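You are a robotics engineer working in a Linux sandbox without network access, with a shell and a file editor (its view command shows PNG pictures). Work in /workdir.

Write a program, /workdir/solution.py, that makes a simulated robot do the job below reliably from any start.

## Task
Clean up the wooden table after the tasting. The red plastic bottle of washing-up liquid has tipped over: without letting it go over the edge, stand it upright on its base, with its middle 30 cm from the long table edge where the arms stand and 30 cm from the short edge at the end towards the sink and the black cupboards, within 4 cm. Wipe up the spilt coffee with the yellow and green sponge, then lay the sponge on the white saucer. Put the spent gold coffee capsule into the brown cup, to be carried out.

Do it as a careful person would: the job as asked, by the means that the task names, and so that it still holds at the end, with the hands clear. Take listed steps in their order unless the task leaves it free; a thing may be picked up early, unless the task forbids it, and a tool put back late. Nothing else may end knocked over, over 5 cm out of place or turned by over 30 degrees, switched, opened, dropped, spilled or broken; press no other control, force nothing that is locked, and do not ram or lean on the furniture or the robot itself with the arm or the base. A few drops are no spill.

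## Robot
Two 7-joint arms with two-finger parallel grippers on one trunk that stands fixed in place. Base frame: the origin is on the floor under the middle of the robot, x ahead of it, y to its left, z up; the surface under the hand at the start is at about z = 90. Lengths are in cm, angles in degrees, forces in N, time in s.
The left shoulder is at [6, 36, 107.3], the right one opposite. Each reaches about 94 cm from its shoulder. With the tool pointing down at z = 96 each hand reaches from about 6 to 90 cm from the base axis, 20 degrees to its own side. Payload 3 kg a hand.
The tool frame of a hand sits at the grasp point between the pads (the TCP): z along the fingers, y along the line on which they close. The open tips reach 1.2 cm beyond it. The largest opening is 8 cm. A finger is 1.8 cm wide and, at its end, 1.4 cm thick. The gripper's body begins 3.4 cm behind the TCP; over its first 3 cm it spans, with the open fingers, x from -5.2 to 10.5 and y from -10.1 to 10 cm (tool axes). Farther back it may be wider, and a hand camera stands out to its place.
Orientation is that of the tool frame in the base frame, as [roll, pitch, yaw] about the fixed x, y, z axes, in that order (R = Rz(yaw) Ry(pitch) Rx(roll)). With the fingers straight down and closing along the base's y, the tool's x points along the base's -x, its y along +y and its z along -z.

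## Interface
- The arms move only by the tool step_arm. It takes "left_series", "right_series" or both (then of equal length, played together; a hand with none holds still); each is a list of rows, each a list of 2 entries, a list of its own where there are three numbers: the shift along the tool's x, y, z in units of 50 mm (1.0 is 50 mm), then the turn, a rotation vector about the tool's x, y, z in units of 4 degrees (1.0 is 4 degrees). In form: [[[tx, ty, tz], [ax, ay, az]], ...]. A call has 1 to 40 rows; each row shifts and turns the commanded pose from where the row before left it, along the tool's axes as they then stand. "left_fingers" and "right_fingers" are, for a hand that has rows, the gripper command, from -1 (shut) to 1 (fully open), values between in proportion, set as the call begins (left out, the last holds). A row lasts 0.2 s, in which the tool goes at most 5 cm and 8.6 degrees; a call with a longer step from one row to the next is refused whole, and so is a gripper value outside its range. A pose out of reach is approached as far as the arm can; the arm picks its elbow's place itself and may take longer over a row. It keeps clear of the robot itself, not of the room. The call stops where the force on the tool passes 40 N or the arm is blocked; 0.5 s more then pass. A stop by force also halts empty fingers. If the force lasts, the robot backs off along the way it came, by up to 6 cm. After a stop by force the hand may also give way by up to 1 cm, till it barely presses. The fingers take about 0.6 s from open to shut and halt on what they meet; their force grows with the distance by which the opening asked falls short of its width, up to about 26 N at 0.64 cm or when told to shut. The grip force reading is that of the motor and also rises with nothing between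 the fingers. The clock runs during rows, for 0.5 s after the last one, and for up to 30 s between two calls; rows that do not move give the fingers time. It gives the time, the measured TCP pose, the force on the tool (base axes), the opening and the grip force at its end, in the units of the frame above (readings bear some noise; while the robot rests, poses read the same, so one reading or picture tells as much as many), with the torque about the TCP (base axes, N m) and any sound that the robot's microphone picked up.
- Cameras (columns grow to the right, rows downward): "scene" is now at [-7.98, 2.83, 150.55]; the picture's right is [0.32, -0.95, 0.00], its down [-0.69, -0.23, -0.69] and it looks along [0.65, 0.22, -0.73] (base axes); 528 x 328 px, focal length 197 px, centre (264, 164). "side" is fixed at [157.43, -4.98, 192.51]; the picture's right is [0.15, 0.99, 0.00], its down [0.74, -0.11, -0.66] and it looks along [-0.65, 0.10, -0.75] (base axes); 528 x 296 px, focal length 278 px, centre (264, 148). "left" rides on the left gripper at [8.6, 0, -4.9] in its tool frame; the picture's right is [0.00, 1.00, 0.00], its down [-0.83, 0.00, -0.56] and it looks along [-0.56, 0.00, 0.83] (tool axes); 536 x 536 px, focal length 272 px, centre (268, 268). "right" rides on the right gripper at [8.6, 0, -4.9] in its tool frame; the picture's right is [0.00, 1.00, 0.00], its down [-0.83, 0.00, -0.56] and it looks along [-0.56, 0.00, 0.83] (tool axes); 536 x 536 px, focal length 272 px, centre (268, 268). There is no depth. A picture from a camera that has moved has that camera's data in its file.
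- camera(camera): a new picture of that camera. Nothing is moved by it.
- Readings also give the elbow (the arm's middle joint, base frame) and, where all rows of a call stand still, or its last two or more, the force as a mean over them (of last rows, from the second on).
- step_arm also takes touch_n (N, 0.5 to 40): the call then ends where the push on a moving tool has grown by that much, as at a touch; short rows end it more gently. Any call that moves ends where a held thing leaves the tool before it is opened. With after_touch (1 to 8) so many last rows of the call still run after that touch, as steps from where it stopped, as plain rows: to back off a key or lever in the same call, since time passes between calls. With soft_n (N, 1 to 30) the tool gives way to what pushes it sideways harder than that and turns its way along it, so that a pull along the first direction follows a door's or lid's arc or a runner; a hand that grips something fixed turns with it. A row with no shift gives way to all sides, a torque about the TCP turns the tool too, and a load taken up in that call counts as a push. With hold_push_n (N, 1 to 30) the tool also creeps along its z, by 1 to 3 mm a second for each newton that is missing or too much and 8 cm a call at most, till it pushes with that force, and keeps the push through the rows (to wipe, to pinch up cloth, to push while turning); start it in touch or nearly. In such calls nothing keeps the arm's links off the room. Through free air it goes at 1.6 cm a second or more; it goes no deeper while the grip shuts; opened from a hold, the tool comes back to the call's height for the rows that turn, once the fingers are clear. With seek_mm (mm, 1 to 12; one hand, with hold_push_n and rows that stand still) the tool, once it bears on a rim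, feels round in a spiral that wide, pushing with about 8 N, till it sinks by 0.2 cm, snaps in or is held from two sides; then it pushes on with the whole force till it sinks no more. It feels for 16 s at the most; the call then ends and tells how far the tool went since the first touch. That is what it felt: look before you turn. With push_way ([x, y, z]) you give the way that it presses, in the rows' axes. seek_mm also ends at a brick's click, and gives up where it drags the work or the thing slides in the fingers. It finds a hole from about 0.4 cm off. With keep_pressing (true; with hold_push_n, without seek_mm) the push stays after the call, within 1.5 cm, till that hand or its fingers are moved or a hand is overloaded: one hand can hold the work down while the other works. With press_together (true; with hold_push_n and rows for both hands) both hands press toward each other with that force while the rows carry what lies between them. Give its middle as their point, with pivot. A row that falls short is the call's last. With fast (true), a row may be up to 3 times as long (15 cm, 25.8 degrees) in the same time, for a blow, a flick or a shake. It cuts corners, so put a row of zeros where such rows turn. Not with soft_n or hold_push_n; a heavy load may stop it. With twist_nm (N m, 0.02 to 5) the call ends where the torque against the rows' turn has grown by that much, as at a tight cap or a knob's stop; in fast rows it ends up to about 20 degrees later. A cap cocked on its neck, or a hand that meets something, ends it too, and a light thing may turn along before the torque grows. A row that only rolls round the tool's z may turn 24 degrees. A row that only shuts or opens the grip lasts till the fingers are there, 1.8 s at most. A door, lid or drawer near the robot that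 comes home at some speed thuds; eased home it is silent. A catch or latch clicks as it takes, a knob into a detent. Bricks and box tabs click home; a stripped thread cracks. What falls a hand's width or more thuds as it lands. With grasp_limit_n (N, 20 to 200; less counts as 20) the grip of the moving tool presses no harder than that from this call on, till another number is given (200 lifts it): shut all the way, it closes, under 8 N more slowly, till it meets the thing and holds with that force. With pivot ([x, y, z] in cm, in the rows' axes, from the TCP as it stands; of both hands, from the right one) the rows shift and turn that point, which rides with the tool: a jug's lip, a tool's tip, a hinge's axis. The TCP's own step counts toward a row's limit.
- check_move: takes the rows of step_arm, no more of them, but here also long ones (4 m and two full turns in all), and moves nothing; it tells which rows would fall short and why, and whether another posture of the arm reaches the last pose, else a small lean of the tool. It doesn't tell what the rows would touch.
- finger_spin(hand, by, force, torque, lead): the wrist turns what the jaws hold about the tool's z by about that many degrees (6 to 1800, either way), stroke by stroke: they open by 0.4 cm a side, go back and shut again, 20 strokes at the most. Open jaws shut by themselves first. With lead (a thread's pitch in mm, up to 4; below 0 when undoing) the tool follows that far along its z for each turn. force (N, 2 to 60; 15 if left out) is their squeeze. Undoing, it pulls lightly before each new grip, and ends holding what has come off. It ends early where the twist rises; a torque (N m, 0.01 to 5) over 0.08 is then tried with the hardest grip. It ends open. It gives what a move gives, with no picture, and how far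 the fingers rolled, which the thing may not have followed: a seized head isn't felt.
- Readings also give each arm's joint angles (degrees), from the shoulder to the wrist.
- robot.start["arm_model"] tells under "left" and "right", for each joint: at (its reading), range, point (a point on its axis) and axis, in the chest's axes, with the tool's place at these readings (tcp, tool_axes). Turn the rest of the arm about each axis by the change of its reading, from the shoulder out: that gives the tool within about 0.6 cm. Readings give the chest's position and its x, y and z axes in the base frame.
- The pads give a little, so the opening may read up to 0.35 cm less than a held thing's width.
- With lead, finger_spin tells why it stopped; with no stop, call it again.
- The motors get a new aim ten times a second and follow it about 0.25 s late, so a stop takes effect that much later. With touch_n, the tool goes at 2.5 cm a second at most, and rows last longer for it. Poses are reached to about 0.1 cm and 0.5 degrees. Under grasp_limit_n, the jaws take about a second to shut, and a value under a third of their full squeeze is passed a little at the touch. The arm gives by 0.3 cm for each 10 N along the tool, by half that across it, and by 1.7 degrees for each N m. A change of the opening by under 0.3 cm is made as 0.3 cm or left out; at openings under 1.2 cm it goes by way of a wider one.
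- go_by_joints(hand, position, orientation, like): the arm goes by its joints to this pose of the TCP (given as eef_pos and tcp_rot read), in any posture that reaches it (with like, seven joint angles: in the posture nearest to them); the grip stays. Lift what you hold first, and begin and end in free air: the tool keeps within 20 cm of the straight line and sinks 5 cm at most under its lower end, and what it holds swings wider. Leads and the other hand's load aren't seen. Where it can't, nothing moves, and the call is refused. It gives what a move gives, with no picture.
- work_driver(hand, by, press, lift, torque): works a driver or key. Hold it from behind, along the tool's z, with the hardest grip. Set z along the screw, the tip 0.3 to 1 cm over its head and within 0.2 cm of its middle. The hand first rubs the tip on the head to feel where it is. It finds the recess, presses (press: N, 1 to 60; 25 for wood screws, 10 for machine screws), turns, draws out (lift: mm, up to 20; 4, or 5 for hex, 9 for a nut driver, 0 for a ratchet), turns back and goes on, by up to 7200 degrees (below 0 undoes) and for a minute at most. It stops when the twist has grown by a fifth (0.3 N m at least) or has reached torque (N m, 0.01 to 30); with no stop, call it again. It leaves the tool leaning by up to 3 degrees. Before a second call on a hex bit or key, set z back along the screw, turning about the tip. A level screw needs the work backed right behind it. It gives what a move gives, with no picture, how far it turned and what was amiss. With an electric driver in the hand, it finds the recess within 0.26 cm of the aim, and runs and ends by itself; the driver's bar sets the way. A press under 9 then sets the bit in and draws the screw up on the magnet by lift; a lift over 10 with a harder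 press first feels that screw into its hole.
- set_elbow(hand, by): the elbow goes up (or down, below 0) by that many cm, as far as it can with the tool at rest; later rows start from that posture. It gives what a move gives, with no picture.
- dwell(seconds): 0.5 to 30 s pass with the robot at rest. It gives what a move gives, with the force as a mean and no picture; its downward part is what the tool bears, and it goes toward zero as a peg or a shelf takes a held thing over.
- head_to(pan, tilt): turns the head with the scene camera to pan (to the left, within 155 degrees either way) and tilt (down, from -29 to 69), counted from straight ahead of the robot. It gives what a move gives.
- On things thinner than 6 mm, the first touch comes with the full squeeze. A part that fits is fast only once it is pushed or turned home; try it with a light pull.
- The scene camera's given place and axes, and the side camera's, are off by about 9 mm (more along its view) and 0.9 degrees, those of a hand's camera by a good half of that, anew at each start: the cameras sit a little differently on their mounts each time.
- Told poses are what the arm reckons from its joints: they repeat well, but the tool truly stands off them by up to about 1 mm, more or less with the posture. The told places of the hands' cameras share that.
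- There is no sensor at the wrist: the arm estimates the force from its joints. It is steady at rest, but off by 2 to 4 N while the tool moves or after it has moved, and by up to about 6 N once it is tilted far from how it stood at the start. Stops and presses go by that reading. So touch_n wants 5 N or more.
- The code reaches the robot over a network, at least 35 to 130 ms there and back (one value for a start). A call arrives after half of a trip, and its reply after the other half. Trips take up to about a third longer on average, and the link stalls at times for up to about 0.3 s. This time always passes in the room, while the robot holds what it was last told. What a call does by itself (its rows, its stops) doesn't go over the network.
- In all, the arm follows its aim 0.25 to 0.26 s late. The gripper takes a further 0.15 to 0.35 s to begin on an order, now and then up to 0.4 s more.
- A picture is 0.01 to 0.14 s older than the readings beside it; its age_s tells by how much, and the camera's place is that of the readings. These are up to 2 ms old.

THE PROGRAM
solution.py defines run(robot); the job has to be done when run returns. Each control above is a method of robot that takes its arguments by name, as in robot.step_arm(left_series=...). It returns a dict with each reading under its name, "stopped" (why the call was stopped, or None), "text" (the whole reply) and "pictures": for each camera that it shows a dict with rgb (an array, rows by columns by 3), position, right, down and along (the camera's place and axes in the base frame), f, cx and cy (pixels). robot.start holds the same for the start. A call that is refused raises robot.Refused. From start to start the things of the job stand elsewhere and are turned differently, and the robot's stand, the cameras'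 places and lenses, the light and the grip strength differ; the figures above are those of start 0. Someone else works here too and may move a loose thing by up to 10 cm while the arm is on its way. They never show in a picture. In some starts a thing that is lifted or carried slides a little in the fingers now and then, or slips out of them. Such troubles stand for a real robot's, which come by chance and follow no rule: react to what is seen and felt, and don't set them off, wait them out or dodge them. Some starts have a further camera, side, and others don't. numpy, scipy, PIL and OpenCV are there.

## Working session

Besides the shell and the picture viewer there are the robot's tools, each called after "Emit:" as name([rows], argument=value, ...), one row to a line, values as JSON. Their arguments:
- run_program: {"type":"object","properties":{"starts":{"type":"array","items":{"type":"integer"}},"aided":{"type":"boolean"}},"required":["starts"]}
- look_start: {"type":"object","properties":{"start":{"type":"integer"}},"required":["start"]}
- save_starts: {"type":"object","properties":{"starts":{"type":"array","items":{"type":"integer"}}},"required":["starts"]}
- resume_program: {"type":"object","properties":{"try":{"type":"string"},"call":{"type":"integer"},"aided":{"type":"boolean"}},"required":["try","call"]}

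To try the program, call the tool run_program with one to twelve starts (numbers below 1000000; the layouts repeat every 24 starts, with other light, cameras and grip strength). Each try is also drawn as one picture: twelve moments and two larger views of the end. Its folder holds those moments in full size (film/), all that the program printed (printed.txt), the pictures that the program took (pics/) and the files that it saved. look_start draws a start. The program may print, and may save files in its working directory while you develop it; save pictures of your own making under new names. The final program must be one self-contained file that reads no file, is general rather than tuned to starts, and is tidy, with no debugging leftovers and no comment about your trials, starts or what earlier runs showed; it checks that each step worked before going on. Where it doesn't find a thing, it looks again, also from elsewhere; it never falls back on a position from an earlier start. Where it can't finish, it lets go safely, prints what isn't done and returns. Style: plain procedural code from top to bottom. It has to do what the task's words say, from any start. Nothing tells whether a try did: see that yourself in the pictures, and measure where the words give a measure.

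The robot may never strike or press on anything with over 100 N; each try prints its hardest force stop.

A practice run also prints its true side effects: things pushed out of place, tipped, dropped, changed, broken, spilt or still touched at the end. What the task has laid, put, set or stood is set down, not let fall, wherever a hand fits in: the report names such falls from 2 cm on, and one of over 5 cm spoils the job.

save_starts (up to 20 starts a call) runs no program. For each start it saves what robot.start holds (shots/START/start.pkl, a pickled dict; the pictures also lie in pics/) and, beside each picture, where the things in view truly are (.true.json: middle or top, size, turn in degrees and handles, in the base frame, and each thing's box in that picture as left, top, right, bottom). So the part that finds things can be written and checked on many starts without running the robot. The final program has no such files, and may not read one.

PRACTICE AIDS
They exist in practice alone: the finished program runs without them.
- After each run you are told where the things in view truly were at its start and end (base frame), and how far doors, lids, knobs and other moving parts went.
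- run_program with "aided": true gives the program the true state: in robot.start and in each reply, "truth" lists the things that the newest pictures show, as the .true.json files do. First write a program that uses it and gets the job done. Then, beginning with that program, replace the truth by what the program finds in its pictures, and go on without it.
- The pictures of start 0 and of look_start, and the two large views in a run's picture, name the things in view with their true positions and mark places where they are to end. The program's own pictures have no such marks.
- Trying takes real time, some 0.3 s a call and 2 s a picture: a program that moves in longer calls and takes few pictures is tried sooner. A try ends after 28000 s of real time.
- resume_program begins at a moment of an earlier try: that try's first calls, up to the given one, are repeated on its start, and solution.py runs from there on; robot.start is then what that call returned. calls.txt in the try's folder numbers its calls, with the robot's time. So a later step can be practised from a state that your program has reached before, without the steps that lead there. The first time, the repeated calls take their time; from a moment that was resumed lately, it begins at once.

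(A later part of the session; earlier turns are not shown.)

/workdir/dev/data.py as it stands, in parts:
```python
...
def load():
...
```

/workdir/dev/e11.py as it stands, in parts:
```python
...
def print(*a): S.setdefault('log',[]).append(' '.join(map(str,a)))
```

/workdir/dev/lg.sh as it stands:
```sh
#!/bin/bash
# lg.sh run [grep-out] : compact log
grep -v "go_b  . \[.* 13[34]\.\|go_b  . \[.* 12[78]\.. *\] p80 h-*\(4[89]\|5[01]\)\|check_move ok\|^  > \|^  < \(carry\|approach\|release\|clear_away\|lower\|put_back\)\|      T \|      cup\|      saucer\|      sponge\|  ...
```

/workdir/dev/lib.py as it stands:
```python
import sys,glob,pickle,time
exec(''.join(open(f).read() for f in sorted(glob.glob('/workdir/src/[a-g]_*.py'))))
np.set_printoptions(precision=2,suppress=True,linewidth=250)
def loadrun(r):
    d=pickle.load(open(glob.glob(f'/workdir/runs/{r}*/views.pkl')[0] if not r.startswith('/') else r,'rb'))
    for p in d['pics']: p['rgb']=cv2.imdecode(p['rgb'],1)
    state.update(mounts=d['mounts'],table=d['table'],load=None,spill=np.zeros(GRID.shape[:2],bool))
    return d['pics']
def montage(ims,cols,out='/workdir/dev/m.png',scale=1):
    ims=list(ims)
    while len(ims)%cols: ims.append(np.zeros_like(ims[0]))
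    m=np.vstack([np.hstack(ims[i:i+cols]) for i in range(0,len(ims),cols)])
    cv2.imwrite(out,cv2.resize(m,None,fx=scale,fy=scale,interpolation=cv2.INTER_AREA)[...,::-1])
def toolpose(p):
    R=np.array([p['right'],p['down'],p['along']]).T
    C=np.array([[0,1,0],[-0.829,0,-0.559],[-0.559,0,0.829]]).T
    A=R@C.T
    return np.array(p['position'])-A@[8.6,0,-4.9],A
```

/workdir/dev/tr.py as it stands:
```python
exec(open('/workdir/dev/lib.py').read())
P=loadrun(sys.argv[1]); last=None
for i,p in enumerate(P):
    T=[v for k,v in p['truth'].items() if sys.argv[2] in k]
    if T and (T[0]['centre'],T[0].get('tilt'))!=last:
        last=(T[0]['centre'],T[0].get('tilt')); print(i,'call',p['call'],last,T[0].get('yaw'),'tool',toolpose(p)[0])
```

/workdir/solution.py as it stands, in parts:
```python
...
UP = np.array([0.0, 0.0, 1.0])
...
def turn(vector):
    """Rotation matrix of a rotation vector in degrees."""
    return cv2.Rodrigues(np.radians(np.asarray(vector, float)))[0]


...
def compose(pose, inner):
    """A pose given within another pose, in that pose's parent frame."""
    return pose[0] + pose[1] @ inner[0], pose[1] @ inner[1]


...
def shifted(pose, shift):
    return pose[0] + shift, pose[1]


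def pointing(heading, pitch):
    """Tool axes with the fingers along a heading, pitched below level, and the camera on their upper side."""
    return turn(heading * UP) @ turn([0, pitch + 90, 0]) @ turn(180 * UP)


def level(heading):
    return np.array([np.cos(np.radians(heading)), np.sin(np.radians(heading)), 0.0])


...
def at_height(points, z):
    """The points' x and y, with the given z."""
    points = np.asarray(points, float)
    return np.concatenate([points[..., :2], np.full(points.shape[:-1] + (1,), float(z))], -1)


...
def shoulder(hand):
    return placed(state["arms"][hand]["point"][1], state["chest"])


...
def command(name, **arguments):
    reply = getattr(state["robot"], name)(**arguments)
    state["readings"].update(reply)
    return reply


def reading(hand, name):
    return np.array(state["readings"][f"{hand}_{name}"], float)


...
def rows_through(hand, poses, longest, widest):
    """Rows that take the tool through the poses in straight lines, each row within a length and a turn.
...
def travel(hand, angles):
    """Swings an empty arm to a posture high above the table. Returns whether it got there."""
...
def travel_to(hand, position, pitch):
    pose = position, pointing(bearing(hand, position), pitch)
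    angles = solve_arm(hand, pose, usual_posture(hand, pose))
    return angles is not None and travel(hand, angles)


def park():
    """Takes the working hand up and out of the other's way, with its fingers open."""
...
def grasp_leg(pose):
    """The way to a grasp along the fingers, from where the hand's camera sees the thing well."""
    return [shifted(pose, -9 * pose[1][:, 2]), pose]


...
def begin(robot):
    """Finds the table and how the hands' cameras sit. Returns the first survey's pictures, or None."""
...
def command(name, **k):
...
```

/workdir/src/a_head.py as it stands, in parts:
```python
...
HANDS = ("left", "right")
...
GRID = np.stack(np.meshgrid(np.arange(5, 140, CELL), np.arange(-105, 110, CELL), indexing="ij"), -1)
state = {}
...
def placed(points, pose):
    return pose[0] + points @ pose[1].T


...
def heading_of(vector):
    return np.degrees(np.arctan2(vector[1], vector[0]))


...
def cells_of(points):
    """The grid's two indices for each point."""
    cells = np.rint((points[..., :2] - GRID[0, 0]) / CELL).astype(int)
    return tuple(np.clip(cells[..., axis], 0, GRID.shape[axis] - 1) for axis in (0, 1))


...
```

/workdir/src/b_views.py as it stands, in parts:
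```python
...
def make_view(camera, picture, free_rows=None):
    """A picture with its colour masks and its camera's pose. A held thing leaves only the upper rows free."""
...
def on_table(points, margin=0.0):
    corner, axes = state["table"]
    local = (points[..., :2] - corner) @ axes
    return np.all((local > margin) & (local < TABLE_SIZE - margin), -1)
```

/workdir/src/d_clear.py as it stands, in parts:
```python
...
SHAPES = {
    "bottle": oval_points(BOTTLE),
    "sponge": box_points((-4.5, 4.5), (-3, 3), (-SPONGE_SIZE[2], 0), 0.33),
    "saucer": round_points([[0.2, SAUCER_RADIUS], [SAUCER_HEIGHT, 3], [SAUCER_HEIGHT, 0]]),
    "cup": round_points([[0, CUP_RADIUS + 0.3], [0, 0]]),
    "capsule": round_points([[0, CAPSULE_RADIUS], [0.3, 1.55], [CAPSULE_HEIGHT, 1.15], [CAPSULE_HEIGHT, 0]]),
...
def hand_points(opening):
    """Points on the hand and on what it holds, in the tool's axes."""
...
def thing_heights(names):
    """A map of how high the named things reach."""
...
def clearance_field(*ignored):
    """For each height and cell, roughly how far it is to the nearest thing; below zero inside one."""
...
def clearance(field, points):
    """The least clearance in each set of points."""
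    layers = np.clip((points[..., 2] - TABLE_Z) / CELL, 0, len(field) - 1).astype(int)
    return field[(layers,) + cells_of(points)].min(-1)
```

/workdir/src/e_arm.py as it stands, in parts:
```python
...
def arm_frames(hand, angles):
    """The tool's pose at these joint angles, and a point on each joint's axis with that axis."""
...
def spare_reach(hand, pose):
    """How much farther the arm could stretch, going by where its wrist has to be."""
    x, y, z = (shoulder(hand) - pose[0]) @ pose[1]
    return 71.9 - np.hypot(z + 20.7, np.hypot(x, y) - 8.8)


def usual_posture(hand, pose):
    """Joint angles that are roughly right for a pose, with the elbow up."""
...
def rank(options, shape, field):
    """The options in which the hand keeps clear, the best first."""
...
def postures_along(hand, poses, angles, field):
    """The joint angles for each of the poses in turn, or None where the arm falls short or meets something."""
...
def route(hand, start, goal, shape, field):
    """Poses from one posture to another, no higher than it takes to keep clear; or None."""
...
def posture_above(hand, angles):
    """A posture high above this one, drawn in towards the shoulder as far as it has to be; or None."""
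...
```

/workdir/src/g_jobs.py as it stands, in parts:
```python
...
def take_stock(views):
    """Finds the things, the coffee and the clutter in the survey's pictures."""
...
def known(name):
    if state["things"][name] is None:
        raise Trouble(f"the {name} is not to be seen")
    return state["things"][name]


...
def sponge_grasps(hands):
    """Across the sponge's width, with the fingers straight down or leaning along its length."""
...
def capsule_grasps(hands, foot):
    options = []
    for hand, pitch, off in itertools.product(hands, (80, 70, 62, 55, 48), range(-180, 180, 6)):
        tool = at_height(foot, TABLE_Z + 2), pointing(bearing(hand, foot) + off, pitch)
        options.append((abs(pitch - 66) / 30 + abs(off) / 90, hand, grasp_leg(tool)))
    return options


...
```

```bash
cd /workdir; for r in 54 58 59 61; do echo "== $r"; dev/lg.sh 024_start$r | grep -B7 -A1 "^ ! .*not in the hand" | grep -v "^ !" | cut -c1-150; python3 dev/tr.py 024_start$r caps;  done
```

```text
== 54
47 t90 series=5 fingers=0.4 r [ 76.9 -53.5 99.9] p61 h-14 w5.6 g0.0 F[ 0. -0.3 0. ] 
48 t95 series=20 touch=7 r [ 81. -54.6 92. ] p62 h-14 w5.6 g0.2 F[-0.8 0.3 -0.9] 
49 t98 series=5 fingers=-1.0 grasp=20 r [ 81. -54.6 92. ] p62 h-14 w2.7 g18.0 F[-0.9 0.2 -1.3] 
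50 t99 series=4 r [ 80.9 -54.7 94.3] p62 h-14 w2.7 g19.0 F[0.4 0.7 0.2] 
52 t106 series=40 r [ 65.9 -11.8 98.5] p66 h-13 w0.9 g0.1 F[ 0.9 -0.5 -0.2] STOP in row 30 (right hand): the held thing left the tool 
53 t107 dwel secon=0.5 r [ 65.9 -11.8 98.4] p66 h-13 w0.0 g0.1 F[ 0.5 -0.2 -0.3] 
54 t109 series=5 fingers=-0.62 r [ 65.9 -11.8 98.4] p66 h-13 w1.5 g0.2 F[ 0.3 -0.2 -0.3] 
55 t114 series=21 r [ 65.9 -11.9 128.1] p66 h-13 w1.5 g0.0 F[ 0.8 0.4 -3.6] 
0 call 3 ([75.7, -49.9, 91.3], 0) 47.0 tool [ 35.93  22.84 134.06]
7 call 30 ([80.9, -54.6, 91.3], 0) 47.0 tool [ 32.96  35.26 134.05]
14 call 59 ([65.9, -15.9, 91.3], 0) 54.0 tool [ 41.01  15.28 134.02]
46 call 185 ([88.4, 7.4, 99.0], 20) 75.0 tool [87.99  7.65 99.61]
47 call 188 ([93.2, 5.8, 94.9], 20) 75.0 tool [92.8   6.05 95.52]
48 call 196 ([93.6, 5.6, 92.0], 0) 75.0 tool [ 35.97  25.24 134.02]
== 58
 pics 7
 in hand [-9.7 -0. 2.9] swing 16.2
 < bottle_has_swung 0.1s True grip [-9.7 -0. 2.9] swing 16.2 base [43.9 3.3 92.7] up[0.958, -0.02, 0.285]
28 t62 series=40 r [ 51. -10.5 100.1] p70 h155 w3.0 g0.0 F[ 0. 0.7 -1.3] STOP in row 40 (right hand): the held thing left the tool 
29 t67 series=23 r [ 49.7 -17.8 102.4] p16 h83 w0.0 g18.3 F[-0.5 -0.8 -0.7] 
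30 t68 dwel secon=0.5 r [ 49.7 -17.8 102.4] p16 h83 w0.0 g17.7 F[-0.2 -0.6 -0.6] 
31 t70 series=5 fingers=-0.62 r [ 49.7 -17.8 102.4] p16 h83 w1.5 g0.0 F[-0.1 -0.6 -0.6] 
32 t75 series=21 r [ 49.8 -17.9 128. ] p16 h83 w1.5 g0.1 F[-0.1 -1.4 -4.2] 
0 call 3 ([78.4, 22.7, 91.3], 0) 15.0 tool [ 36.07  35.14 134.09]
34 call 141 ([85.7, 23.5, 91.3], 0) 30.0 tool [ 33.08  45.14 134.09]
41 call 164 ([92.0, 17.0, 98.9], 25) 11.0 tool [92.02 17.09 99.63]
42 call 167 ([97.2, 15.5, 95.0], 25) 11.0 tool [97.21 15.63 95.75]
43 call 175 ([97.6, 15.4, 92.0], 0) 10.0 tool [ 36.06  35.16 134.06]
== 59
0 call 3 ([89.5, -7.4, 91.3], 0) 61.0 tool [ 35.85  30.55 134.03]
7 call 34 ([77.1, -3.1, 91.3], 0) 121.0 tool [ 35.83  30.17 134.07]
32 call 136 ([69.9, -4.2, 91.3], 0) 122.0 tool [ 32.85  40.16 134.04]
39 call 159 ([90.1, 10.4, 99.1], 28) 45.0 tool [89.68 10.5  99.77]
40 call 162 ([94.9, 8.8, 94.9], 28) 45.0 tool [94.48  8.88 95.61]
41 call 170 ([95.8, 8.5, 92.0], 0) 42.0 tool [ 35.87  30.19 134.1 ]
== 61
0 call 3 ([70.0, -2.4, 91.3], 0) 42.0 tool [ 36.1   31.5  134.03]
25 call 106 ([62.9, 0.8, 91.3], 0) 38.0 tool [ 33.09  45.21 134.1 ]
32 call 129 ([79.8, 20.5, 98.8], 6) -68.0 tool [79.94 20.42 99.72]
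33 call 132 ([84.9, 19.3, 93.5], 7) -68.0 tool [85.1  19.21 94.4 ]
34 call 140 ([84.5, 19.4, 92.0], 0) -67.0 tool [ 36.04  35.13 134.07]
```

```bash
cd /workdir; for r in 54 58 59 61; do echo "== $r"; grep -B9 "  !  .*not in the hand" runs/024_start$r/log.txt | grep -v "^  [<>!]\|check_move\|^    " | sed 's/  */ /g; s/ step//' | cut -c1-150;  done;  python3 dev/tr.py 024_start58 wash; python3 dev/tr.py 024_start54 wash
```

```text
== 54
47 t90 series=5 fingers=0.4 grasp=200 r [ 76.9 -53.5 99.9] p61 h-14 w5.6 g0.0 F[ 0. -0.3 0. ] 
48 t95 series=20 touch=7 r [ 81. -54.6 92. ] p62 h-14 w5.6 g0.2 F[-0.8 0.3 -0.9] 
49 t98 series=5 fingers=-1.0 grasp=20 r [ 81. -54.6 92. ] p62 h-14 w2.7 g18.0 F[-0.9 0.2 -1.3] 
50 t99 series=4 r [ 80.9 -54.7 94.3] p62 h-14 w2.7 g19.0 F[0.4 0.7 0.2] 
52 t106 series=40 r [ 65.9 -11.8 98.5] p66 h-13 w0.9 g0.1 F[ 0.9 -0.5 -0.2] STOP in row 30 (right hand): the held thing left the tool 
53 t107 dwel secon=0.5 r [ 65.9 -11.8 98.4] p66 h-13 w0.0 g0.1 F[ 0.5 -0.2 -0.3] 
54 t109 series=5 fingers=-0.62 grasp=200 r [ 65.9 -11.8 98.4] p66 h-13 w1.5 g0.2 F[ 0.3 -0.2 -0.3] 
== 58
26 camera right pic 7
28 t62 series=40 r [ 51. -10.5 100.1] p70 h155 w3.0 g0.0 F[ 0. 0.7 -1.3] STOP in row 40 (right hand): the held thing left the tool 
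29 t67 series=23 r [ 49.7 -17.8 102.4] p16 h83 w0.0 g18.3 F[-0.5 -0.8 -0.7] 
30 t68 dwel secon=0.5 r [ 49.7 -17.8 102.4] p16 h83 w0.0 g17.7 F[-0.2 -0.6 -0.6] 
31 t70 series=5 fingers=-0.62 grasp=200 r [ 49.7 -17.8 102.4] p16 h83 w1.5 g0.0 F[-0.1 -0.6 -0.6] 
== 59
== 61
0 call 3 ([53.6, 3.1, 92.5], 90) -91.0 tool [ 36.07  35.14 134.09]
7 call 26 ([54.9, 3.1, 95.7], 72) -91.0 tool [53.51  3.17 95.7 ]
8 call 36 ([47.9, -3.7, 92.5], 90) 114.0 tool [ 33.03  45.14 134.03]
15 call 59 ([46.7, -4.3, 95.7], 72) 114.0 tool [47.85 -3.69 95.58]
16 call 63 ([49.8, -17.7, 101.6], 20) -10.0 tool [ 49.66 -18.23 100.33]
17 call 66 ([49.8, -17.0, 103.9], 3) -11.0 tool [ 49.75 -17.12 102.52]
18 call 73 ([49.6, -17.6, 101.2], 0) -13.0 tool [ 36.02  35.19 134.11]
0 call 3 ([58.9, -7.1, 92.5], 90) -90.0 tool [ 35.93  22.84 134.06]
21 call 88 ([59.6, -7.0, 92.5], 90) -90.0 tool [ 35.97  25.29 134.01]
28 call 111 ([60.8, -7.1, 95.5], 90) -90.0 tool [59.54 -7.17 95.56]
29 call 115 ([49.9, -27.9, 103.6], 0) -17.0 tool [ 49.79 -27.95 102.37]
30 call 122 ([49.7, -27.9, 101.2], 0) -17.0 tool [ 36.01  25.27 134.01]
```

```bash
cd /workdir; for r in 54 58 59 61; do echo "== $r"; grep -B7 -A1 "dwel" runs/024_start$r/log.txt | grep -v "^  [<>!]\|check_move\|^    " | sed 's/  */ /g; s/ step//; s/grasp=200//' | cut -c1-150;  done; echo; dev/lg.sh 024_start58 | sed -n '/pics 14/,/pics 18/p' | cut -c1-150
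```

```text
== 54
19 camera right pic 6
20 t39 series=5 fingers=0.4  r [ 71.4 -48.9 99.8] p62 h-11 w5.6 g0.0 F[-0.9 -0.8 -0.4] 
21 t44 series=20 touch=7 r [ 75.7 -50. 92. ] p62 h-11 w5.6 g0.0 F[-1.4 0.2 -1.4] 
22 t48 series=5 fingers=-1.0 grasp=20 r [ 75.7 -49.9 92. ] p62 h-11 w0.0 g7.3 F[-1.4 0.1 -1. ] 
23 t49 dwel secon=0.5 r [ 75.7 -49.9 92. ] p62 h-11 w0.0 g7.3 F[-1.3 0.2 -1. ] 
24 t50 series=5 fingers=-0.62  r [ 75.7 -49.9 92. ] p62 h-11 w1.5 g0.1 F[-1.2 0.2 -0.8] 
--
47 t90 series=5 fingers=0.4  r [ 76.9 -53.5 99.9] p61 h-14 w5.6 g0.0 F[ 0. -0.3 0. ] 
48 t95 series=20 touch=7 r [ 81. -54.6 92. ] p62 h-14 w5.6 g0.2 F[-0.8 0.3 -0.9] 
49 t98 series=5 fingers=-1.0 grasp=20 r [ 81. -54.6 92. ] p62 h-14 w2.7 g18.0 F[-0.9 0.2 -1.3] 
50 t99 series=4 r [ 80.9 -54.7 94.3] p62 h-14 w2.7 g19.0 F[0.4 0.7 0.2] 
52 t106 series=40 r [ 65.9 -11.8 98.5] p66 h-13 w0.9 g0.1 F[ 0.9 -0.5 -0.2] STOP in row 30 (right hand): the held thing left the tool 
53 t107 dwel secon=0.5 r [ 65.9 -11.8 98.4] p66 h-13 w0.0 g0.1 F[ 0.5 -0.2 -0.3] 
54 t109 series=5 fingers=-0.62  r [ 65.9 -11.8 98.4] p66 h-13 w1.5 g0.2 F[ 0.3 -0.2 -0.3] 
--
76 t151 series=20 touch=7 r [54.6 -7.2 92.4] p91 h1 w8.0 g0.1 F[1. 0.8 1.7] 
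77 t153 series=5 fingers=-1.0  r [54.6 -7.2 92.4] p91 h1 w7.2 g36.6 F[0.5 0.6 1.9] 
78 t155 series=5 fingers=1.0  r [54.6 -7.2 92.4] p91 h1 w8.0 g0.1 F[0.6 0.3 1.9] 
79 t157 series=7 touch=10 r [57.8 -7.1 92.3] p91 h0 w8.0 g0.0 F[-1.1 1.3 -0.8] 
80 t159 series=5 fingers=-1.0  r [57.8 -7.1 92.3] p91 h0 w7.7 g37.6 F[-1.3 0.9 0.1] 
81 t161 series=5 r [59.2 -7. 96.2] p90 h1 w0.0 g28.9 F[ 0.9 -0.8 11.7] STOP in row 5 (right hand): the held thing left the tool 
82 t162 dwel secon=0.5 r [59.2 -7. 96.2] p90 h1 w0.0 g28.7 F[ 0.2 -1.4 12.8] 
83 t164 series=5 fingers=-0.62  r [59.2 -7. 96.2] p90 h0 w1.5 g0.1 F[ 1.6 -0.5 1.8] 
== 58
26 camera right pic 7
28 t62 series=40 r [ 51. -10.5 100.1] p70 h155 w3.0 g0.0 F[ 0. 0.7 -1.3] STOP in row 40 (right hand): the held thing left the tool 
29 t67 series=23 r [ 49.7 -17.8 102.4] p16 h83 w0.0 g18.3 F[-0.5 -0.8 -0.7] 
30 t68 dwel secon=0.5 r [ 49.7 -17.8 102.4] p16 h83 w0.0 g17.7 F[-0.2 -0.6 -0.6] 
31 t70 series=5 fingers=-0.62  r [ 49.7 -17.8 102.4] p16 h83 w1.5 g0.0 F[-0.1 -0.6 -0.6] 
--
130 camera left pic 33
131 t283 series=5 fingers=0.4  l [74.2 23.3 99.9] p62 h-11 w5.6 g0.0 F[ 1. 1.1 -0.6] 
132 t288 series=21 touch=7 l [78.8 22.9 92. ] p62 h-10 w5.6 g0.1 F[ 0.1 2.1 -0.5] 
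133 t290 series=5 fingers=-1.0 grasp=20 l [78.8 22.9 92. ] p62 h-10 w0.0 g16.6 F[ 0.2 2.1 -0.8] 
134 t291 dwel secon=0.5 r [ 28. -62. 128.] p80 h-50 w8.0 g0.1 F[ 0.2 -0.8 -0.2] 
135 t293 series=5 fingers=-0.62  l [78.8 22.9 92. ] p62 h-10 w1.5 g0.1 F[ 0.2 2.1 -0.8] 
== 59
125 camera left pic 31
126 t275 series=5 fingers=0.4  l [ 75.1 -0.9 100.5] p70 h-53 w5.6 g0.1 F[-0.2 0.6 0.6] 
127 t280 series=20 touch=7 l [77. -3.3 92. ] p70 h-53 w5.6 g0.1 F[-0.5 -1.2 1.1] 
128 t283 series=5 fingers=-1.0 grasp=20 l [77. -3.3 92. ] p70 h-53 w0.0 g0.1 F[-0.3 -0.9 1.1] 
129 t284 dwel secon=0.5 r [ 28. -62. 128.] p80 h-50 w8.0 g0.1 F[-0.9 -0.5 -1.3] 
130 t286 series=5 fingers=-0.62  l [77. -3.3 92. ] p70 h-53 w1.5 g0.1 F[-0.2 -0.8 1.1] 
== 61
95 camera left pic 24
96 t212 series=5 fingers=0.4  l [ 67.3 -0.7 100.5] p70 h-31 w5.6 g0.1 F[ 0.2 -0.6 1.2] 
97 t217 series=20 touch=7 l [69.9 -2.3 92. ] p70 h-31 w5.6 g0.1 F[ 0.5 -0.1 2.1] 
98 t221 series=5 fingers=-1.0 grasp=20 l [69.9 -2.3 92. ] p70 h-31 w0.0 g7.1 F[ 0.6 -0.1 2.1] 
99 t222 dwel secon=0.5 r [ 28. -62. 128.] p80 h-50 w8.0 g0.0 F[ 0.8 0.7 -0.2] 
100 t224 series=5 fingers=-0.62  l [69.9 -2.3 92. ] p70 h-31 w1.5 g0.1 F[ 0.5 -0.1 2.1] 

 pics 14
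 fit bottle agreed 41.0 of 43.6
 < look_closer 0.0s bottle [58.2 0.9 92.5] shift [0.37, 0.02, 0.0]
53 t118 series=20 touch=7 r [51.8 -2. 92.8] p93 h-156 w8.0 g0.1 F[ 0.5 -1.1 1. ] 
54 t120 series=5 fingers=-1.0 r [51.8 -2. 92.8] p93 h-156 w7.1 g22.5 F[ 0.5 -1.1 1. ] 
55 t122 series=5 fingers=1.0 r [51.8 -2. 92.8] p93 h-156 w8.0 g0.2 F[ 0.5 -1.1 1. ] 
56 t124 series=7 touch=10 r [49.1 -3.2 92.6] p92 h-155 w8.0 g0.1 F[ 0.8 -0.2 0.3] 
57 t126 series=5 fingers=-1.0 r [49.1 -3.2 92.6] p92 h-155 w7.7 g22.5 F[1.3 0. 0.3] 
58 t127 series=5 r [48. -3.7 95.6] p92 h-155 w7.7 g22.0 F[ 1.2 -1.1 -7. ] 
 pics 15
 in hand [-7.8 -0. 2.3] swing 13.0
 < bottle_has_swung 0.1s True grip [-7.8 -0. 2.3] swing 13.0 base [55.2 -0.5 93.5] up[-0.893, -0.407, 0.193]
61 t136 series=40 r [ 49.7 -17.8 100.3] p15 h86 w7.7 g21.4 F[ 0. -1.2 -8. ] 
62 t137 series=2 r [ 49.7 -18.3 100.4] p13 h83 w7.7 g22.5 F[-0.7 -0.7 -8.8] 
 pics 16
 in hand [-10.2 -0. -1.3] swing -6.6
 < bottle_has_swung 0.1s True grip [-10.2 -0. -1.3] swing -6.6 base [ 49.3 -21.9 90.8] up[0.04, 0.337, 0.941]
65 t143 series=22 r [ 49.8 -17.2 102.6] p-4 h82 w7.7 g22.3 F[ 1. -1.1 -8.3] 
 pics 17
 in hand [-10.1 -0. -1.4] swing -7.4
 < bottle_has_swung 0.1s False grip [-10.2 -0. -1.3] swing -6.6 base [ 49.7 -17.7 92.3] up[0.009, 0.044, 0.999]
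67 t146 series=11 touch=6 r [ 49.8 -17.2 100.1] p-4 h82 w7.7 g21.4 F[ 0.1 0.2 -6.3] STOP in row 9 (right hand): touch 
68 t147 series=5 fingers=1.0 r [ 49.8 -17.2 100.1] p-4 h82 w8.0 g0.1 F[ 0.1 0.3 -1.4] 
69 t150 series=10 r [ 48.7 -26.1 100. ] p-4 h82 w8.0 g0.0 F[ 1.1 0.4 -2.7] 
70 t155 series=21 r [ 48.6 -26.3 128. ] p-4 h82 w8.0 g0.0 F[-0.9 -1.6 -3.9] 
71 t161 go_b r [ 28. -62. 128.] p80 h-50 w8.0 g0.0 F[ 0.9 0.9 -1. ] 
 pics 18 19 20 21 22 23
```

```bash
cd /workdir; cat >> dev/lib.py <<'EOF'
def setup(r,i0,n=6,spill=None):
    P=loadrun(r); ST=pickle.load(open('/workdir/shots/0/start.pkl','rb'))
    state.update(arms={hand: {key: np.array(value, float) for key, value in ST["arm_model"][hand].items()} for hand in HANDS},chest=(np.array(ST['chest position']),np.eye(3)),working=None,way_out=[],opening=8)
    V=[make_view(p['cam'],p) for p in P[i0:i0+n]]; take_stock(V); return P,V
def heightmap(out='/workdir/dev/m.png'):
    H=np.maximum(state['clutter'],thing_heights(SHAPES))-90
    im=cv2.applyColorMap(np.clip(H*12,0,255).astype(np.uint8),cv2.COLORMAP_TURBO); im[~on_table(GRID)]//=3
    cv2.imwrite(out,cv2.resize(im[::-1,::-1],None,fx=2,fy=2,interpolation=cv2.INTER_NEAREST))
EOF
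dev/lg.sh 024_start57 | sed -n '/capsule is no longer/,$p' | cut -c1-140 | head -50; python3 dev/tr.py 024_start57 caps
cat > dev/t21.py <<'EOF'
exec(open('/workdir/dev/lib.py').read())
P,V=setup('024_start55',17)
o=sponge_grasps(HANDS); f=clearance_field('sponge'); sh=hand_points(7.8)
print(len(rank(o,sh,f)))
for c,h,leg in rank(o,sh,f):
    q=postures_along(h,leg,usual_posture(h,leg[0]),f)
    ab=None if q is None else posture_above(h,q[0])
    print(round(c,1),h,leg[1][1][:,2],heading_of(leg[1][1][:,0]),None if q is None else q[0].round(),None if ab is None else (ab.round(),arm_frames(h,ab)[0][0]), ab is not None and route(h,ab,q[0],hand_points(8),f) is not None)
EOF
python3 dev/t21.py; grep -n "check_move\|REFUSED" runs/024_start55/log.txt | tail -5 | cut -c1-300
```

```text
 ! look_closer the capsule is no longer where it was
95 t206 series=21 l [ 74.6 34.1 128. ] p47 h69 w8.0 g0.0 F[ 0.2 0.9 -1.4] 
96 t209 go_b l [ 28. 62. 128.] p80 h50 w8.0 g0.0 F[-0.4 1.2 -1.1] 
 pics 25 26 27 28 29 30
110 t226 go_b r [ 28. -62. 128.] p80 h-50 w8.0 g0.0 F[ 0.1 -0.3 0.4] 
 bottle [ 49.9 -17.3 90. ] x[0.0, 0.0, 1.0] z[-0.22, -0.98, 0.0]
 coffee 0.0 in_cup False goal [ 49.8 -17.8 90. ]
 pics 31 32 33 34 35 36
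124 t246 go_b r [ 28. -62. 128.] p80 h-50 w8.0 g0.0 F[ 1.1 -0.3 0.5] 
 bottle [ 49.8 -17.1 90. ] x[0.0, 0.0, 1.0] z[-0.25, -0.97, 0.0]
 coffee 0.0 in_cup False goal [ 49.8 -17.8 90. ]
 pics 37 38 39
131 t256 go_b l [ 28. 62. 128.] p80 h50 w8.0 g0.1 F[ 0.4 1.4 -0.2] 
 pics 40 41 42
138 t266 go_b r [ 28. -62. 128.] p80 h-50 w8.0 g0.0 F[ 1. -0.6 0.8] 
 bottle [ 49.8 -17.3 90. ] x[0.0, 0.0, 1.0] z[-0.26, -0.97, 0.0]
 coffee 0.0 in_cup False goal [ 49.8 -17.8 90. ]
139 t274 go_b l [ 72.6 51.6 127.9] p48 h-64 w8.0 g0.1 F[-1.6 0.1 -1.2] 
141 t279 series=22 l [76.5 52.5 98.7] p48 h-63 w8.0 g0.0 F[-2. 0.7 0.8] 
 pics 43
 < look_closer 0.0s capsule [79.4 47.2 90. ] shift [0.07, 0.1, 0.0]
143 t281 series=5 fingers=0.4 l [76.5 52.5 98.7] p48 h-63 w5.6 g0.2 F[-2.1 0.7 0.8] 
144 t286 series=20 touch=7 l [79.4 47.3 92.1] p48 h-64 w5.6 g0.0 F[-1.3 0.9 1.2] 
145 t289 series=5 fingers=-1.0 grasp=20 l [79.4 47.3 92.1] p48 h-64 w2.7 g17.4 F[-1.4 1. 1.1] 
146 t290 series=4 l [79.4 47.3 94.4] p48 h-64 w2.7 g17.3 F[-0.6 1.7 -2.3] 
148 t300 series=40 l [ 75.9 32.3 105.1] p116 h82 w2.7 g17.3 F[-2.2 -0.7 -0.3] 
149 t305 series=26 l [92.8 21.4 99.6] p37 h-9 w2.6 g15.4 F[-2.4 -0.1 -1.4] 
 pics 44
 fit cup agreed 19.9 of 20.2
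 < look_closer 0.0s cup [98.8 20.4 95.9] shift [0.23, 0.06, 0.0]
151 t307 series=4 l [98. 20.7 99.6] p37 h-10 w2.6 g18.2 F[-1.2 0.6 -0.4] 
152 t310 series=11 touch=6 l [98. 20.6 95.7] p37 h-9 w2.6 g18.3 F[-0.9 0.8 0.6] 
 pics 45
 fit cup agreed 11.5 of 23.0
 < look_closer 0.0s cup [98.9 20.4 95.9] shift [0.02, -0.02, 0.0]
154 t312 series=5 fingers=-0.09 l [98. 20.6 95.8] p37 h-10 w3.6 g0.1 F[-0.6 0. 2.9] 
155 t313 series=4 l [98. 20.6 99.6] p37 h-9 w3.6 g0.1 F[ 0.9 0.6 -2.7] 
156 t314 series=2 l [93.1 21.5 99.7] p37 h-10 w3.6 g0.0 F[-1.7 -0.3 -0.2] 
157 t319 series=21 l [ 89.2 22.2 128. ] p37 h-10 w3.6 g0.0 F[-1.2 1.3 -3.2] 
158 t321 series=5 fingers=1.0 l [ 89.3 22.2 128. ] p37 h-10 w8.0 g0.0 F[-0.4 0.3 -1.8] 
 pics 46 47 48
166 t333 go_b l [ 28. 62. 128.] p80 h50 w8.0 g0.0 F[ 1.5 1.2 -0.4] 
 pics 49 50 51
173 t343 go_b r [ 28. -62. 128.] p80 h-50 w8.0 g0.1 F[0.6 0. 0.1] 
 bottle [ 49.8 -17.3 90. ] x[0.0, 0.0, 1.0] z[-0.27, -0.96, 0.0]
 coffee 0.0 in_cup True goal [ 49.8 -17.8 90. ]
0 call 3 ([76.7, 39.6, 91.3], 0) 177.0 tool [ 36.06  34.98 134.  ]
24 call 94 ([78.6, 45.2, 91.3], 0) 180.0 tool [74.58 34.03 98.69]
25 call 98 ([79.3, 47.1, 91.3], 0) 180.0 tool [ 33.05  45.23 134.05]
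44 call 150 ([93.1, 21.3, 98.8], 11) -126.0 tool [92.89 21.45 99.61]
45 call 153 ([98.2, 20.5, 94.8], 11) -126.0 tool [98.01 20.62 95.71]
46 call 161 ([98.8, 20.5, 92.0], 0) -126.0 tool [ 36.01  35.22 134.04]
16
3.2 left [-0.  0. -1.] 95.7164355424956 None None False
3.2 left [ 0. -0. -1.] -84.2835644575044 None None False
3.8 right [-0.  0. -1.] 95.7164355424956 [  75.   36.    0.   75.   -0.   69. -201.] (array([  75.,   12.,    0.,   72.,   -0.,   96., -201.]), array([ 21.66,  22.86, 128.  ])) True
3.8 right [ 0. -0. -1.] -84.2835644575044 [ 75.  36.   0.  75.  -0.  69. -21.] (array([ 75.,  12.,   0.,  72.,  -0.,  96., -21.]), array([ 21.66,  22.86, 128.  ])) True
4.2 left [-0.02  0.21 -0.98] 95.7164355424956 None None False
4.2 left [ 0.02 -0.21 -0.98] 95.7164355424956 None None False
4.2 left [ 0.02 -0.21 -0.98] -84.2835644575044 None None False
4.2 left [-0.02  0.21 -0.98] -84.2835644575044 None None False
4.8 right [-0.02  0.21 -0.98] 95.7164355424956 [  73.   26.    1.   95.    5.   48. -205.] (array([  73.,   16.,    0.,   69.,    4.,   83., -202.]), array([ 23.87,  28.68, 127.96])) True
4.8 right [-0.02  0.21 -0.98] -84.2835644575044 [ 73.  26.   1.  95.   5.  48. -25.] (array([ 73.,  16.,   0.,  69.,   4.,  83., -22.]), array([ 23.86,  28.68, 127.96])) True
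5.2 left [-0.04  0.4  -0.91] 95.7164355424956 None None False
5.2 left [ 0.04 -0.4  -0.91] 95.7164355424956 None None False
5.2 left [ 0.04 -0.4  -0.91] -84.2835644575044 None None False
5.2 left [-0.04  0.4  -0.91] -84.2835644575044 None None False
5.8 right [-0.04  0.4  -0.91] 95.7164355424956 [  50.   22.   24.  109.    2.   29. -206.] (array([  48.,   14.,   28.,   79.,    2.,   66., -202.]), array([ 25.12,  30.82, 128.  ])) True
5.8 right [-0.04  0.4  -0.91] -84.2835644575044 [ 70.  20.   3. 109.  16.  30. -35.] (array([ 72.,  13.,   0.,  79.,  10.,  67., -26.]), array([ 25.11,  30.77, 127.95])) True
470:280 check_move right hand would fall short: row 14, 15, 16, 17, 18, 19, 20, 21, 22, 23 (row 14: the arm would meet the other arm; short by 1.0 cm and 0.0 degrees; no clear posture reaches the last pose from here; it
472:282 check_move right hand would fall short: row 14, 15, 16, 17, 18, 19, 20, 21, 22, 23 (row 14: the arm would meet the other arm; short by 1.1 cm and 0.0 degrees; no clear posture reaches the last pose from here; it
474:284 check_move right hand would fall short: row 14, 15, 16, 17, 18, 19, 20, 21, 22, 23 (row 14: the arm would meet the other arm; short by 0.9 cm and 0.0 degrees; no clear posture reaches the last pose from here; it
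508:301 check_move ok
519:308 check_move ok
```

```bash
cd /workdir; grep "check_move right hand would" runs/024_start55/log.txt | head -9 | cut -c1-220 | sed 's/row 1[0-9, ]*//'; cat > dev/t22.py <<'EOF'
exec(open('/workdir/dev/lib.py').read())
ims=[]
for i0 in (25,31,37):
    P,V=setup('024_start57',i0)
    H=np.maximum(state['clutter'],thing_heights(SHAPES))-90
    im=cv2.applyColorMap(np.clip(H*12,0,255).astype(np.uint8),cv2.COLORMAP_TURBO)[...,::-1]
    c=cells_of(np.array([85,45.])); im=cv2.resize(im[c[0]-40:c[0]+40,c[1]-40:c[1]+40][::-1,::-1],None,fx=5,fy=5,interpolation=cv2.INTER_NEAREST).copy()
    T=P[i0+5]['truth']; j=np.array(T['server lid']['centre']); print(j,T.get('coffee server'),H[cells_of(j)])
    cv2.circle(im,(int(197-(j[1]-45)*10),int(197-(j[0]-85)*10)),62,(255,255,255),1)
    ims.append(im)
    f=clearance_field('capsule'); sh=hand_points(5.6)
    print(sorted([(round(float(clearance(f,placed(sh,l[1]))),1),round(spare_reach(h,l[1]),1),round(heading_of(l[1][1][:,2])),round(np.degrees(np.arcsin(-l[1][1][2,2])))) for c,h,l in capsule_grasps(['left'],known('capsule')[0]) if spare_reach(h,l[1])>0.3])[::-1][:8])
ims+=[cv2.resize(P[i]['rgb'],(400,400)) for i in (24,27,43)]
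montage(ims,3)
EOF
python3 dev/t22.py
```

```text
85 check_move right hand would fall short: (row 13: the arm would meet the other arm; short by 0.6 cm and 0.0 degrees; no clear posture reaches the last pose from here
87 check_move right hand would fall short: (row 13: the arm would meet the other arm; short by 0.8 cm and 0.0 degrees; no clear posture reaches the last pose from here
89 check_move right hand would fall short: (row 14: the arm would meet the other arm; short by 1.1 cm and 0.0 degrees; no clear posture reaches the last pose from here; it
91 check_move right hand would fall short: (row 14: the arm would meet the other arm; short by 1.0 cm and 0.0 degrees; no clear posture reaches the last pose from here; it
93 check_move right hand would fall short: (row 14: the arm would meet the other arm; short by 1.0 cm and 0.0 degrees; no clear posture reaches the last pose from here; it
95 check_move right hand would fall short: (row 14: the arm would meet the other arm; short by 0.6 cm and 0.0 degrees; another posture of the arm reaches the last pose)
112 check_move right hand would fall short: (row 13: the arm would meet the other arm; short by 0.6 cm and 0.0 degrees; no clear posture reaches the last pose from here
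114 check_move right hand would fall short: (row 13: the arm would meet the other arm; short by 0.6 cm and 0.0 degrees; no clear posture reaches the last pose from here
116 check_move right hand would fall short: (row 14: the arm would meet the other arm; short by 1.2 cm and 0.0 degrees; no clear posture reaches the last pose from here; it
[ 88.3  43.3 101.7] {'name': 'coffee server', 'centre': [88.2, 44.4, 96.0], 'size': [14.7, 12.4, 11.9], 'yaw': -86.0, 'tilt': 0, 'foot_top_z': [90.0, 101.9], 'handles': [[87.8, 51.0, 97.0]]} 19.5
[(-0.8, np.float64(12.4), 33, 70), (-1.1, np.float64(17.3), 27, 48), (-1.1, np.float64(8.1), -69, 48), (-1.1, np.float64(8.0), -69, 55), (-1.2, np.float64(17.0), 33, 48), (-1.2, np.float64(16.5), 39, 48), (-1.2, np.float64(15.9), 33, 55), (-1.2, np.float64(15.4), 39, 55)]
[ 88.3  43.3 101.7] {'name': 'coffee server', 'centre': [88.2, 44.4, 96.0], 'size': [14.7, 12.4, 11.9], 'yaw': -86.0, 'tilt': 0, 'foot_top_z': [90.0, 101.9], 'handles': [[87.8, 51.0, 97.0]]} 19.5
[(-1.2, np.float64(16.5), 38, 48), (-1.3, np.float64(15.4), 38, 55), (-1.5, np.float64(17.0), 32, 48), (-1.5, np.float64(9.5), -64, 48), (-1.8, np.float64(15.9), 44, 48), (-1.8, np.float64(15.9), 32, 55), (-1.8, np.float64(9.2), -64, 55), (-1.9, np.float64(14.1), 38, 62)]
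[ 88.3  43.3 101.7] {'name': 'coffee server', 'centre': [88.2, 44.4, 96.0], 'size': [14.7, 12.4, 11.9], 'yaw': -86.0, 'tilt': 0, 'foot_top_z': [90.0, 101.9], 'handles': [[87.8, 51.0, 97.0]]} 19.5
[(-0.8, np.float64(17.0), 33, 48), (-0.8, np.float64(9.5), -63, 48), (-1.1, np.float64(16.6), 39, 48), (-1.1, np.float64(15.9), 33, 55), (-1.1, np.float64(8.1), -69, 48), (-1.2, np.float64(10.9), -57, 48), (-1.2, np.float64(9.3), -63, 55), (-1.3, np.float64(15.5), 39, 55)]
```

View /workdir/dev/m.png

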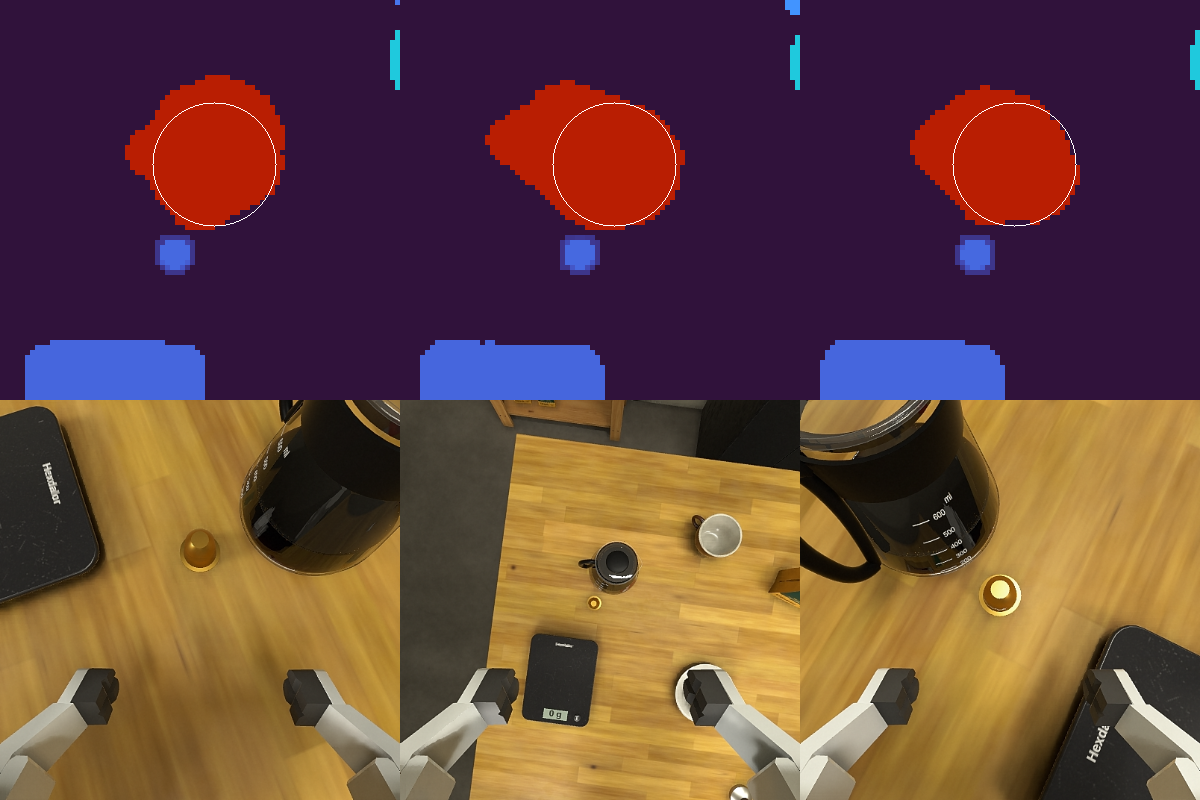

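```bash
cd /workdir; cp solution.py /tmp/sol_keep.py; cat src/[a-g]_*.py > solution.py; cat >> solution.py <<'EOF'

def run(robot):
    np.set_printoptions(precision=0, suppress=True, linewidth=200)
    views = begin(robot); take_stock(views)
    sp = known("sponge"); field = clearance_field("sponge")
    for head, rad, z in ((50, 34, 128), (75, 34, 128), (100, 34, 128), (130, 34, 128), (25, 34, 150), (12, 25, 160)):
        park()
        ok = travel_to("left", at_height(shoulder("left") + rad * level(head), z), 80 if z < 140 else 50)
        state["working"] = None
        print("left", head, ok, reading("left", "joint angles"))
        first = True
        for dx in (0, -2):
          out = []
          for flip, lean, roll in itertools.product((0,), (0, 24, -24), (0, 10, -10)):
            tool = compose(shifted(sp, [dx, 0, 0]), (-UP, pointing(flip, 90 + lean) @ turn([roll, 0, 0])))
            leg = grasp_leg(tool)
            q = postures_along("right", leg, usual_posture("right", leg[0]), field)
            if q is None: out.append("-"); continue
            above = posture_above("right", q[0])
            if first:
                if not travel("right", above): out.append("notravel"); break
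                first = False
            path = route("right", reading("right", "joint angles"), q[0], hand_points(8), field)
            if not path: out.append("nopath"); continue
            t = command("check_move", right_series=rows_through("right", path + leg, 100, 180)[0][:40])["text"]
            m = re.search(r"\(row (\d+): ([^;]*)", t)
            out.append("%d/%d:%s" % (lean, roll, "ok" if not m else m[1] + m[2][-9:]))
          print("   ", dx, out)
EOF
```

```text
(no output)
```

Emit:
run_program(starts=[55], aided=true)

```text
start 55: the program ran to its end; ended at 74 s after 69 calls; force stops 0; side effects: sponge was laid on the spill, not wiped over it; picture: runs/025_start55/film.png
truly, at the start (base frame, cm): washing-up liquid middle [49.7, -16.9, 92.5], turned -91.0 degrees; tasting table top [70.0, -7.5, 90.0], turned -90.0 degrees; sponge middle [24.7, 34.6, 91.6]; saucer middle [64.9, 10.8, 91.0], turned 91.0 degrees; coffee capsule middle [75.8, 6.9, 91.3], turned 84.0 degrees; coffee cup middle [91.5, -4.1, 92.9], turned 22.0 degrees; kitchen scale tare button middle [51.2, 27.5, 91.9], slid to -0.0 (shut 0.0, open 0.2); kitchen scale middle [59.8, 33.0, 90.9], turned -90.0 degrees; tamper middle [35.7, -17.0, 94.1], turned -90.0 degrees; server lid middle [88.3, 23.3, 101.7], turned -86.0 degrees; coffee server middle [88.2, 24.4, 96.0], turned -86.0 degrees
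truly, at the end (base frame, cm): washing-up liquid middle [49.7, -16.9, 92.5], turned -91.0 degrees; tasting table top [70.0, -7.5, 90.0], turned -90.0 degrees; sponge middle [24.7, 34.6, 91.6]; saucer middle [64.9, 10.8, 91.0], turned 91.0 degrees; coffee capsule middle [75.8, 6.9, 91.3], turned 84.0 degrees; coffee cup middle [91.5, -4.1, 92.9], turned 22.0 degrees
truly, parts that move: kitchen scale tare button slides from 0 (shut) to 2 (open) mm: -0 at the start, -0 to -0 on the way, -0 at the end
left 50 True [ -48.  -44.   -1.  130.   -1.   84. -179.]
    0 ['0/0:13other arm', '0/10:15other arm', '0/-10:12other arm', '-', '-', '-', '-24/0:14other arm', '-24/10:15other arm', '-24/-10:12other arm']
    -2 ['0/0:12other arm', '0/10:13other arm', '0/-10:11other arm', '-', '-', '-', '-24/0:12other arm', '-24/10:14other arm', '-24/-10:11other arm']
left 75 True [ -72.  -44.   -2.  130.   -2.   84. -179.]
    0 ['notravel']
    -2 ['notravel']
left 100 True [ -94.  -44.   -4.  130.   -3.   84. -177.]
    0 ['notravel']
    -2 ['notravel']
left 130 True [-123.  -44.   -4.  130.   -3.   84. -177.]
    0 ['notravel']
    -2 ['notravel']
left 25 True [ -23.  -45.   -1.  108.   -1.   77. -179.]
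    0 ['0/0:16other arm', '0/10:ok', '0/-10:14other arm', '-', '-', '-', '-24/0:16other arm', '-24/10:ok', '-24/-10:14other arm']
    -2 ['0/0:15other arm', '0/10:ok', '0/-10:13other arm', '-', '-', '-', '-24/0:15other arm', '-24/10:ok', '-24/-10:13other arm']
left 12 True [ -14.  -42.    0.   85.    1.   97. -181.]
    0 ['0/0:ok', '0/10:ok', '0/-10:15other arm', '-', '-', '-', '-24/0:ok', '-24/10:ok', '-24/-10:15other arm']
    -2 ['0/0:16other arm', '0/10:ok', '0/-10:14other arm', '-', '-', '-', '-24/0:16other arm', '-24/10:ok', '-24/-10:14other arm']
```

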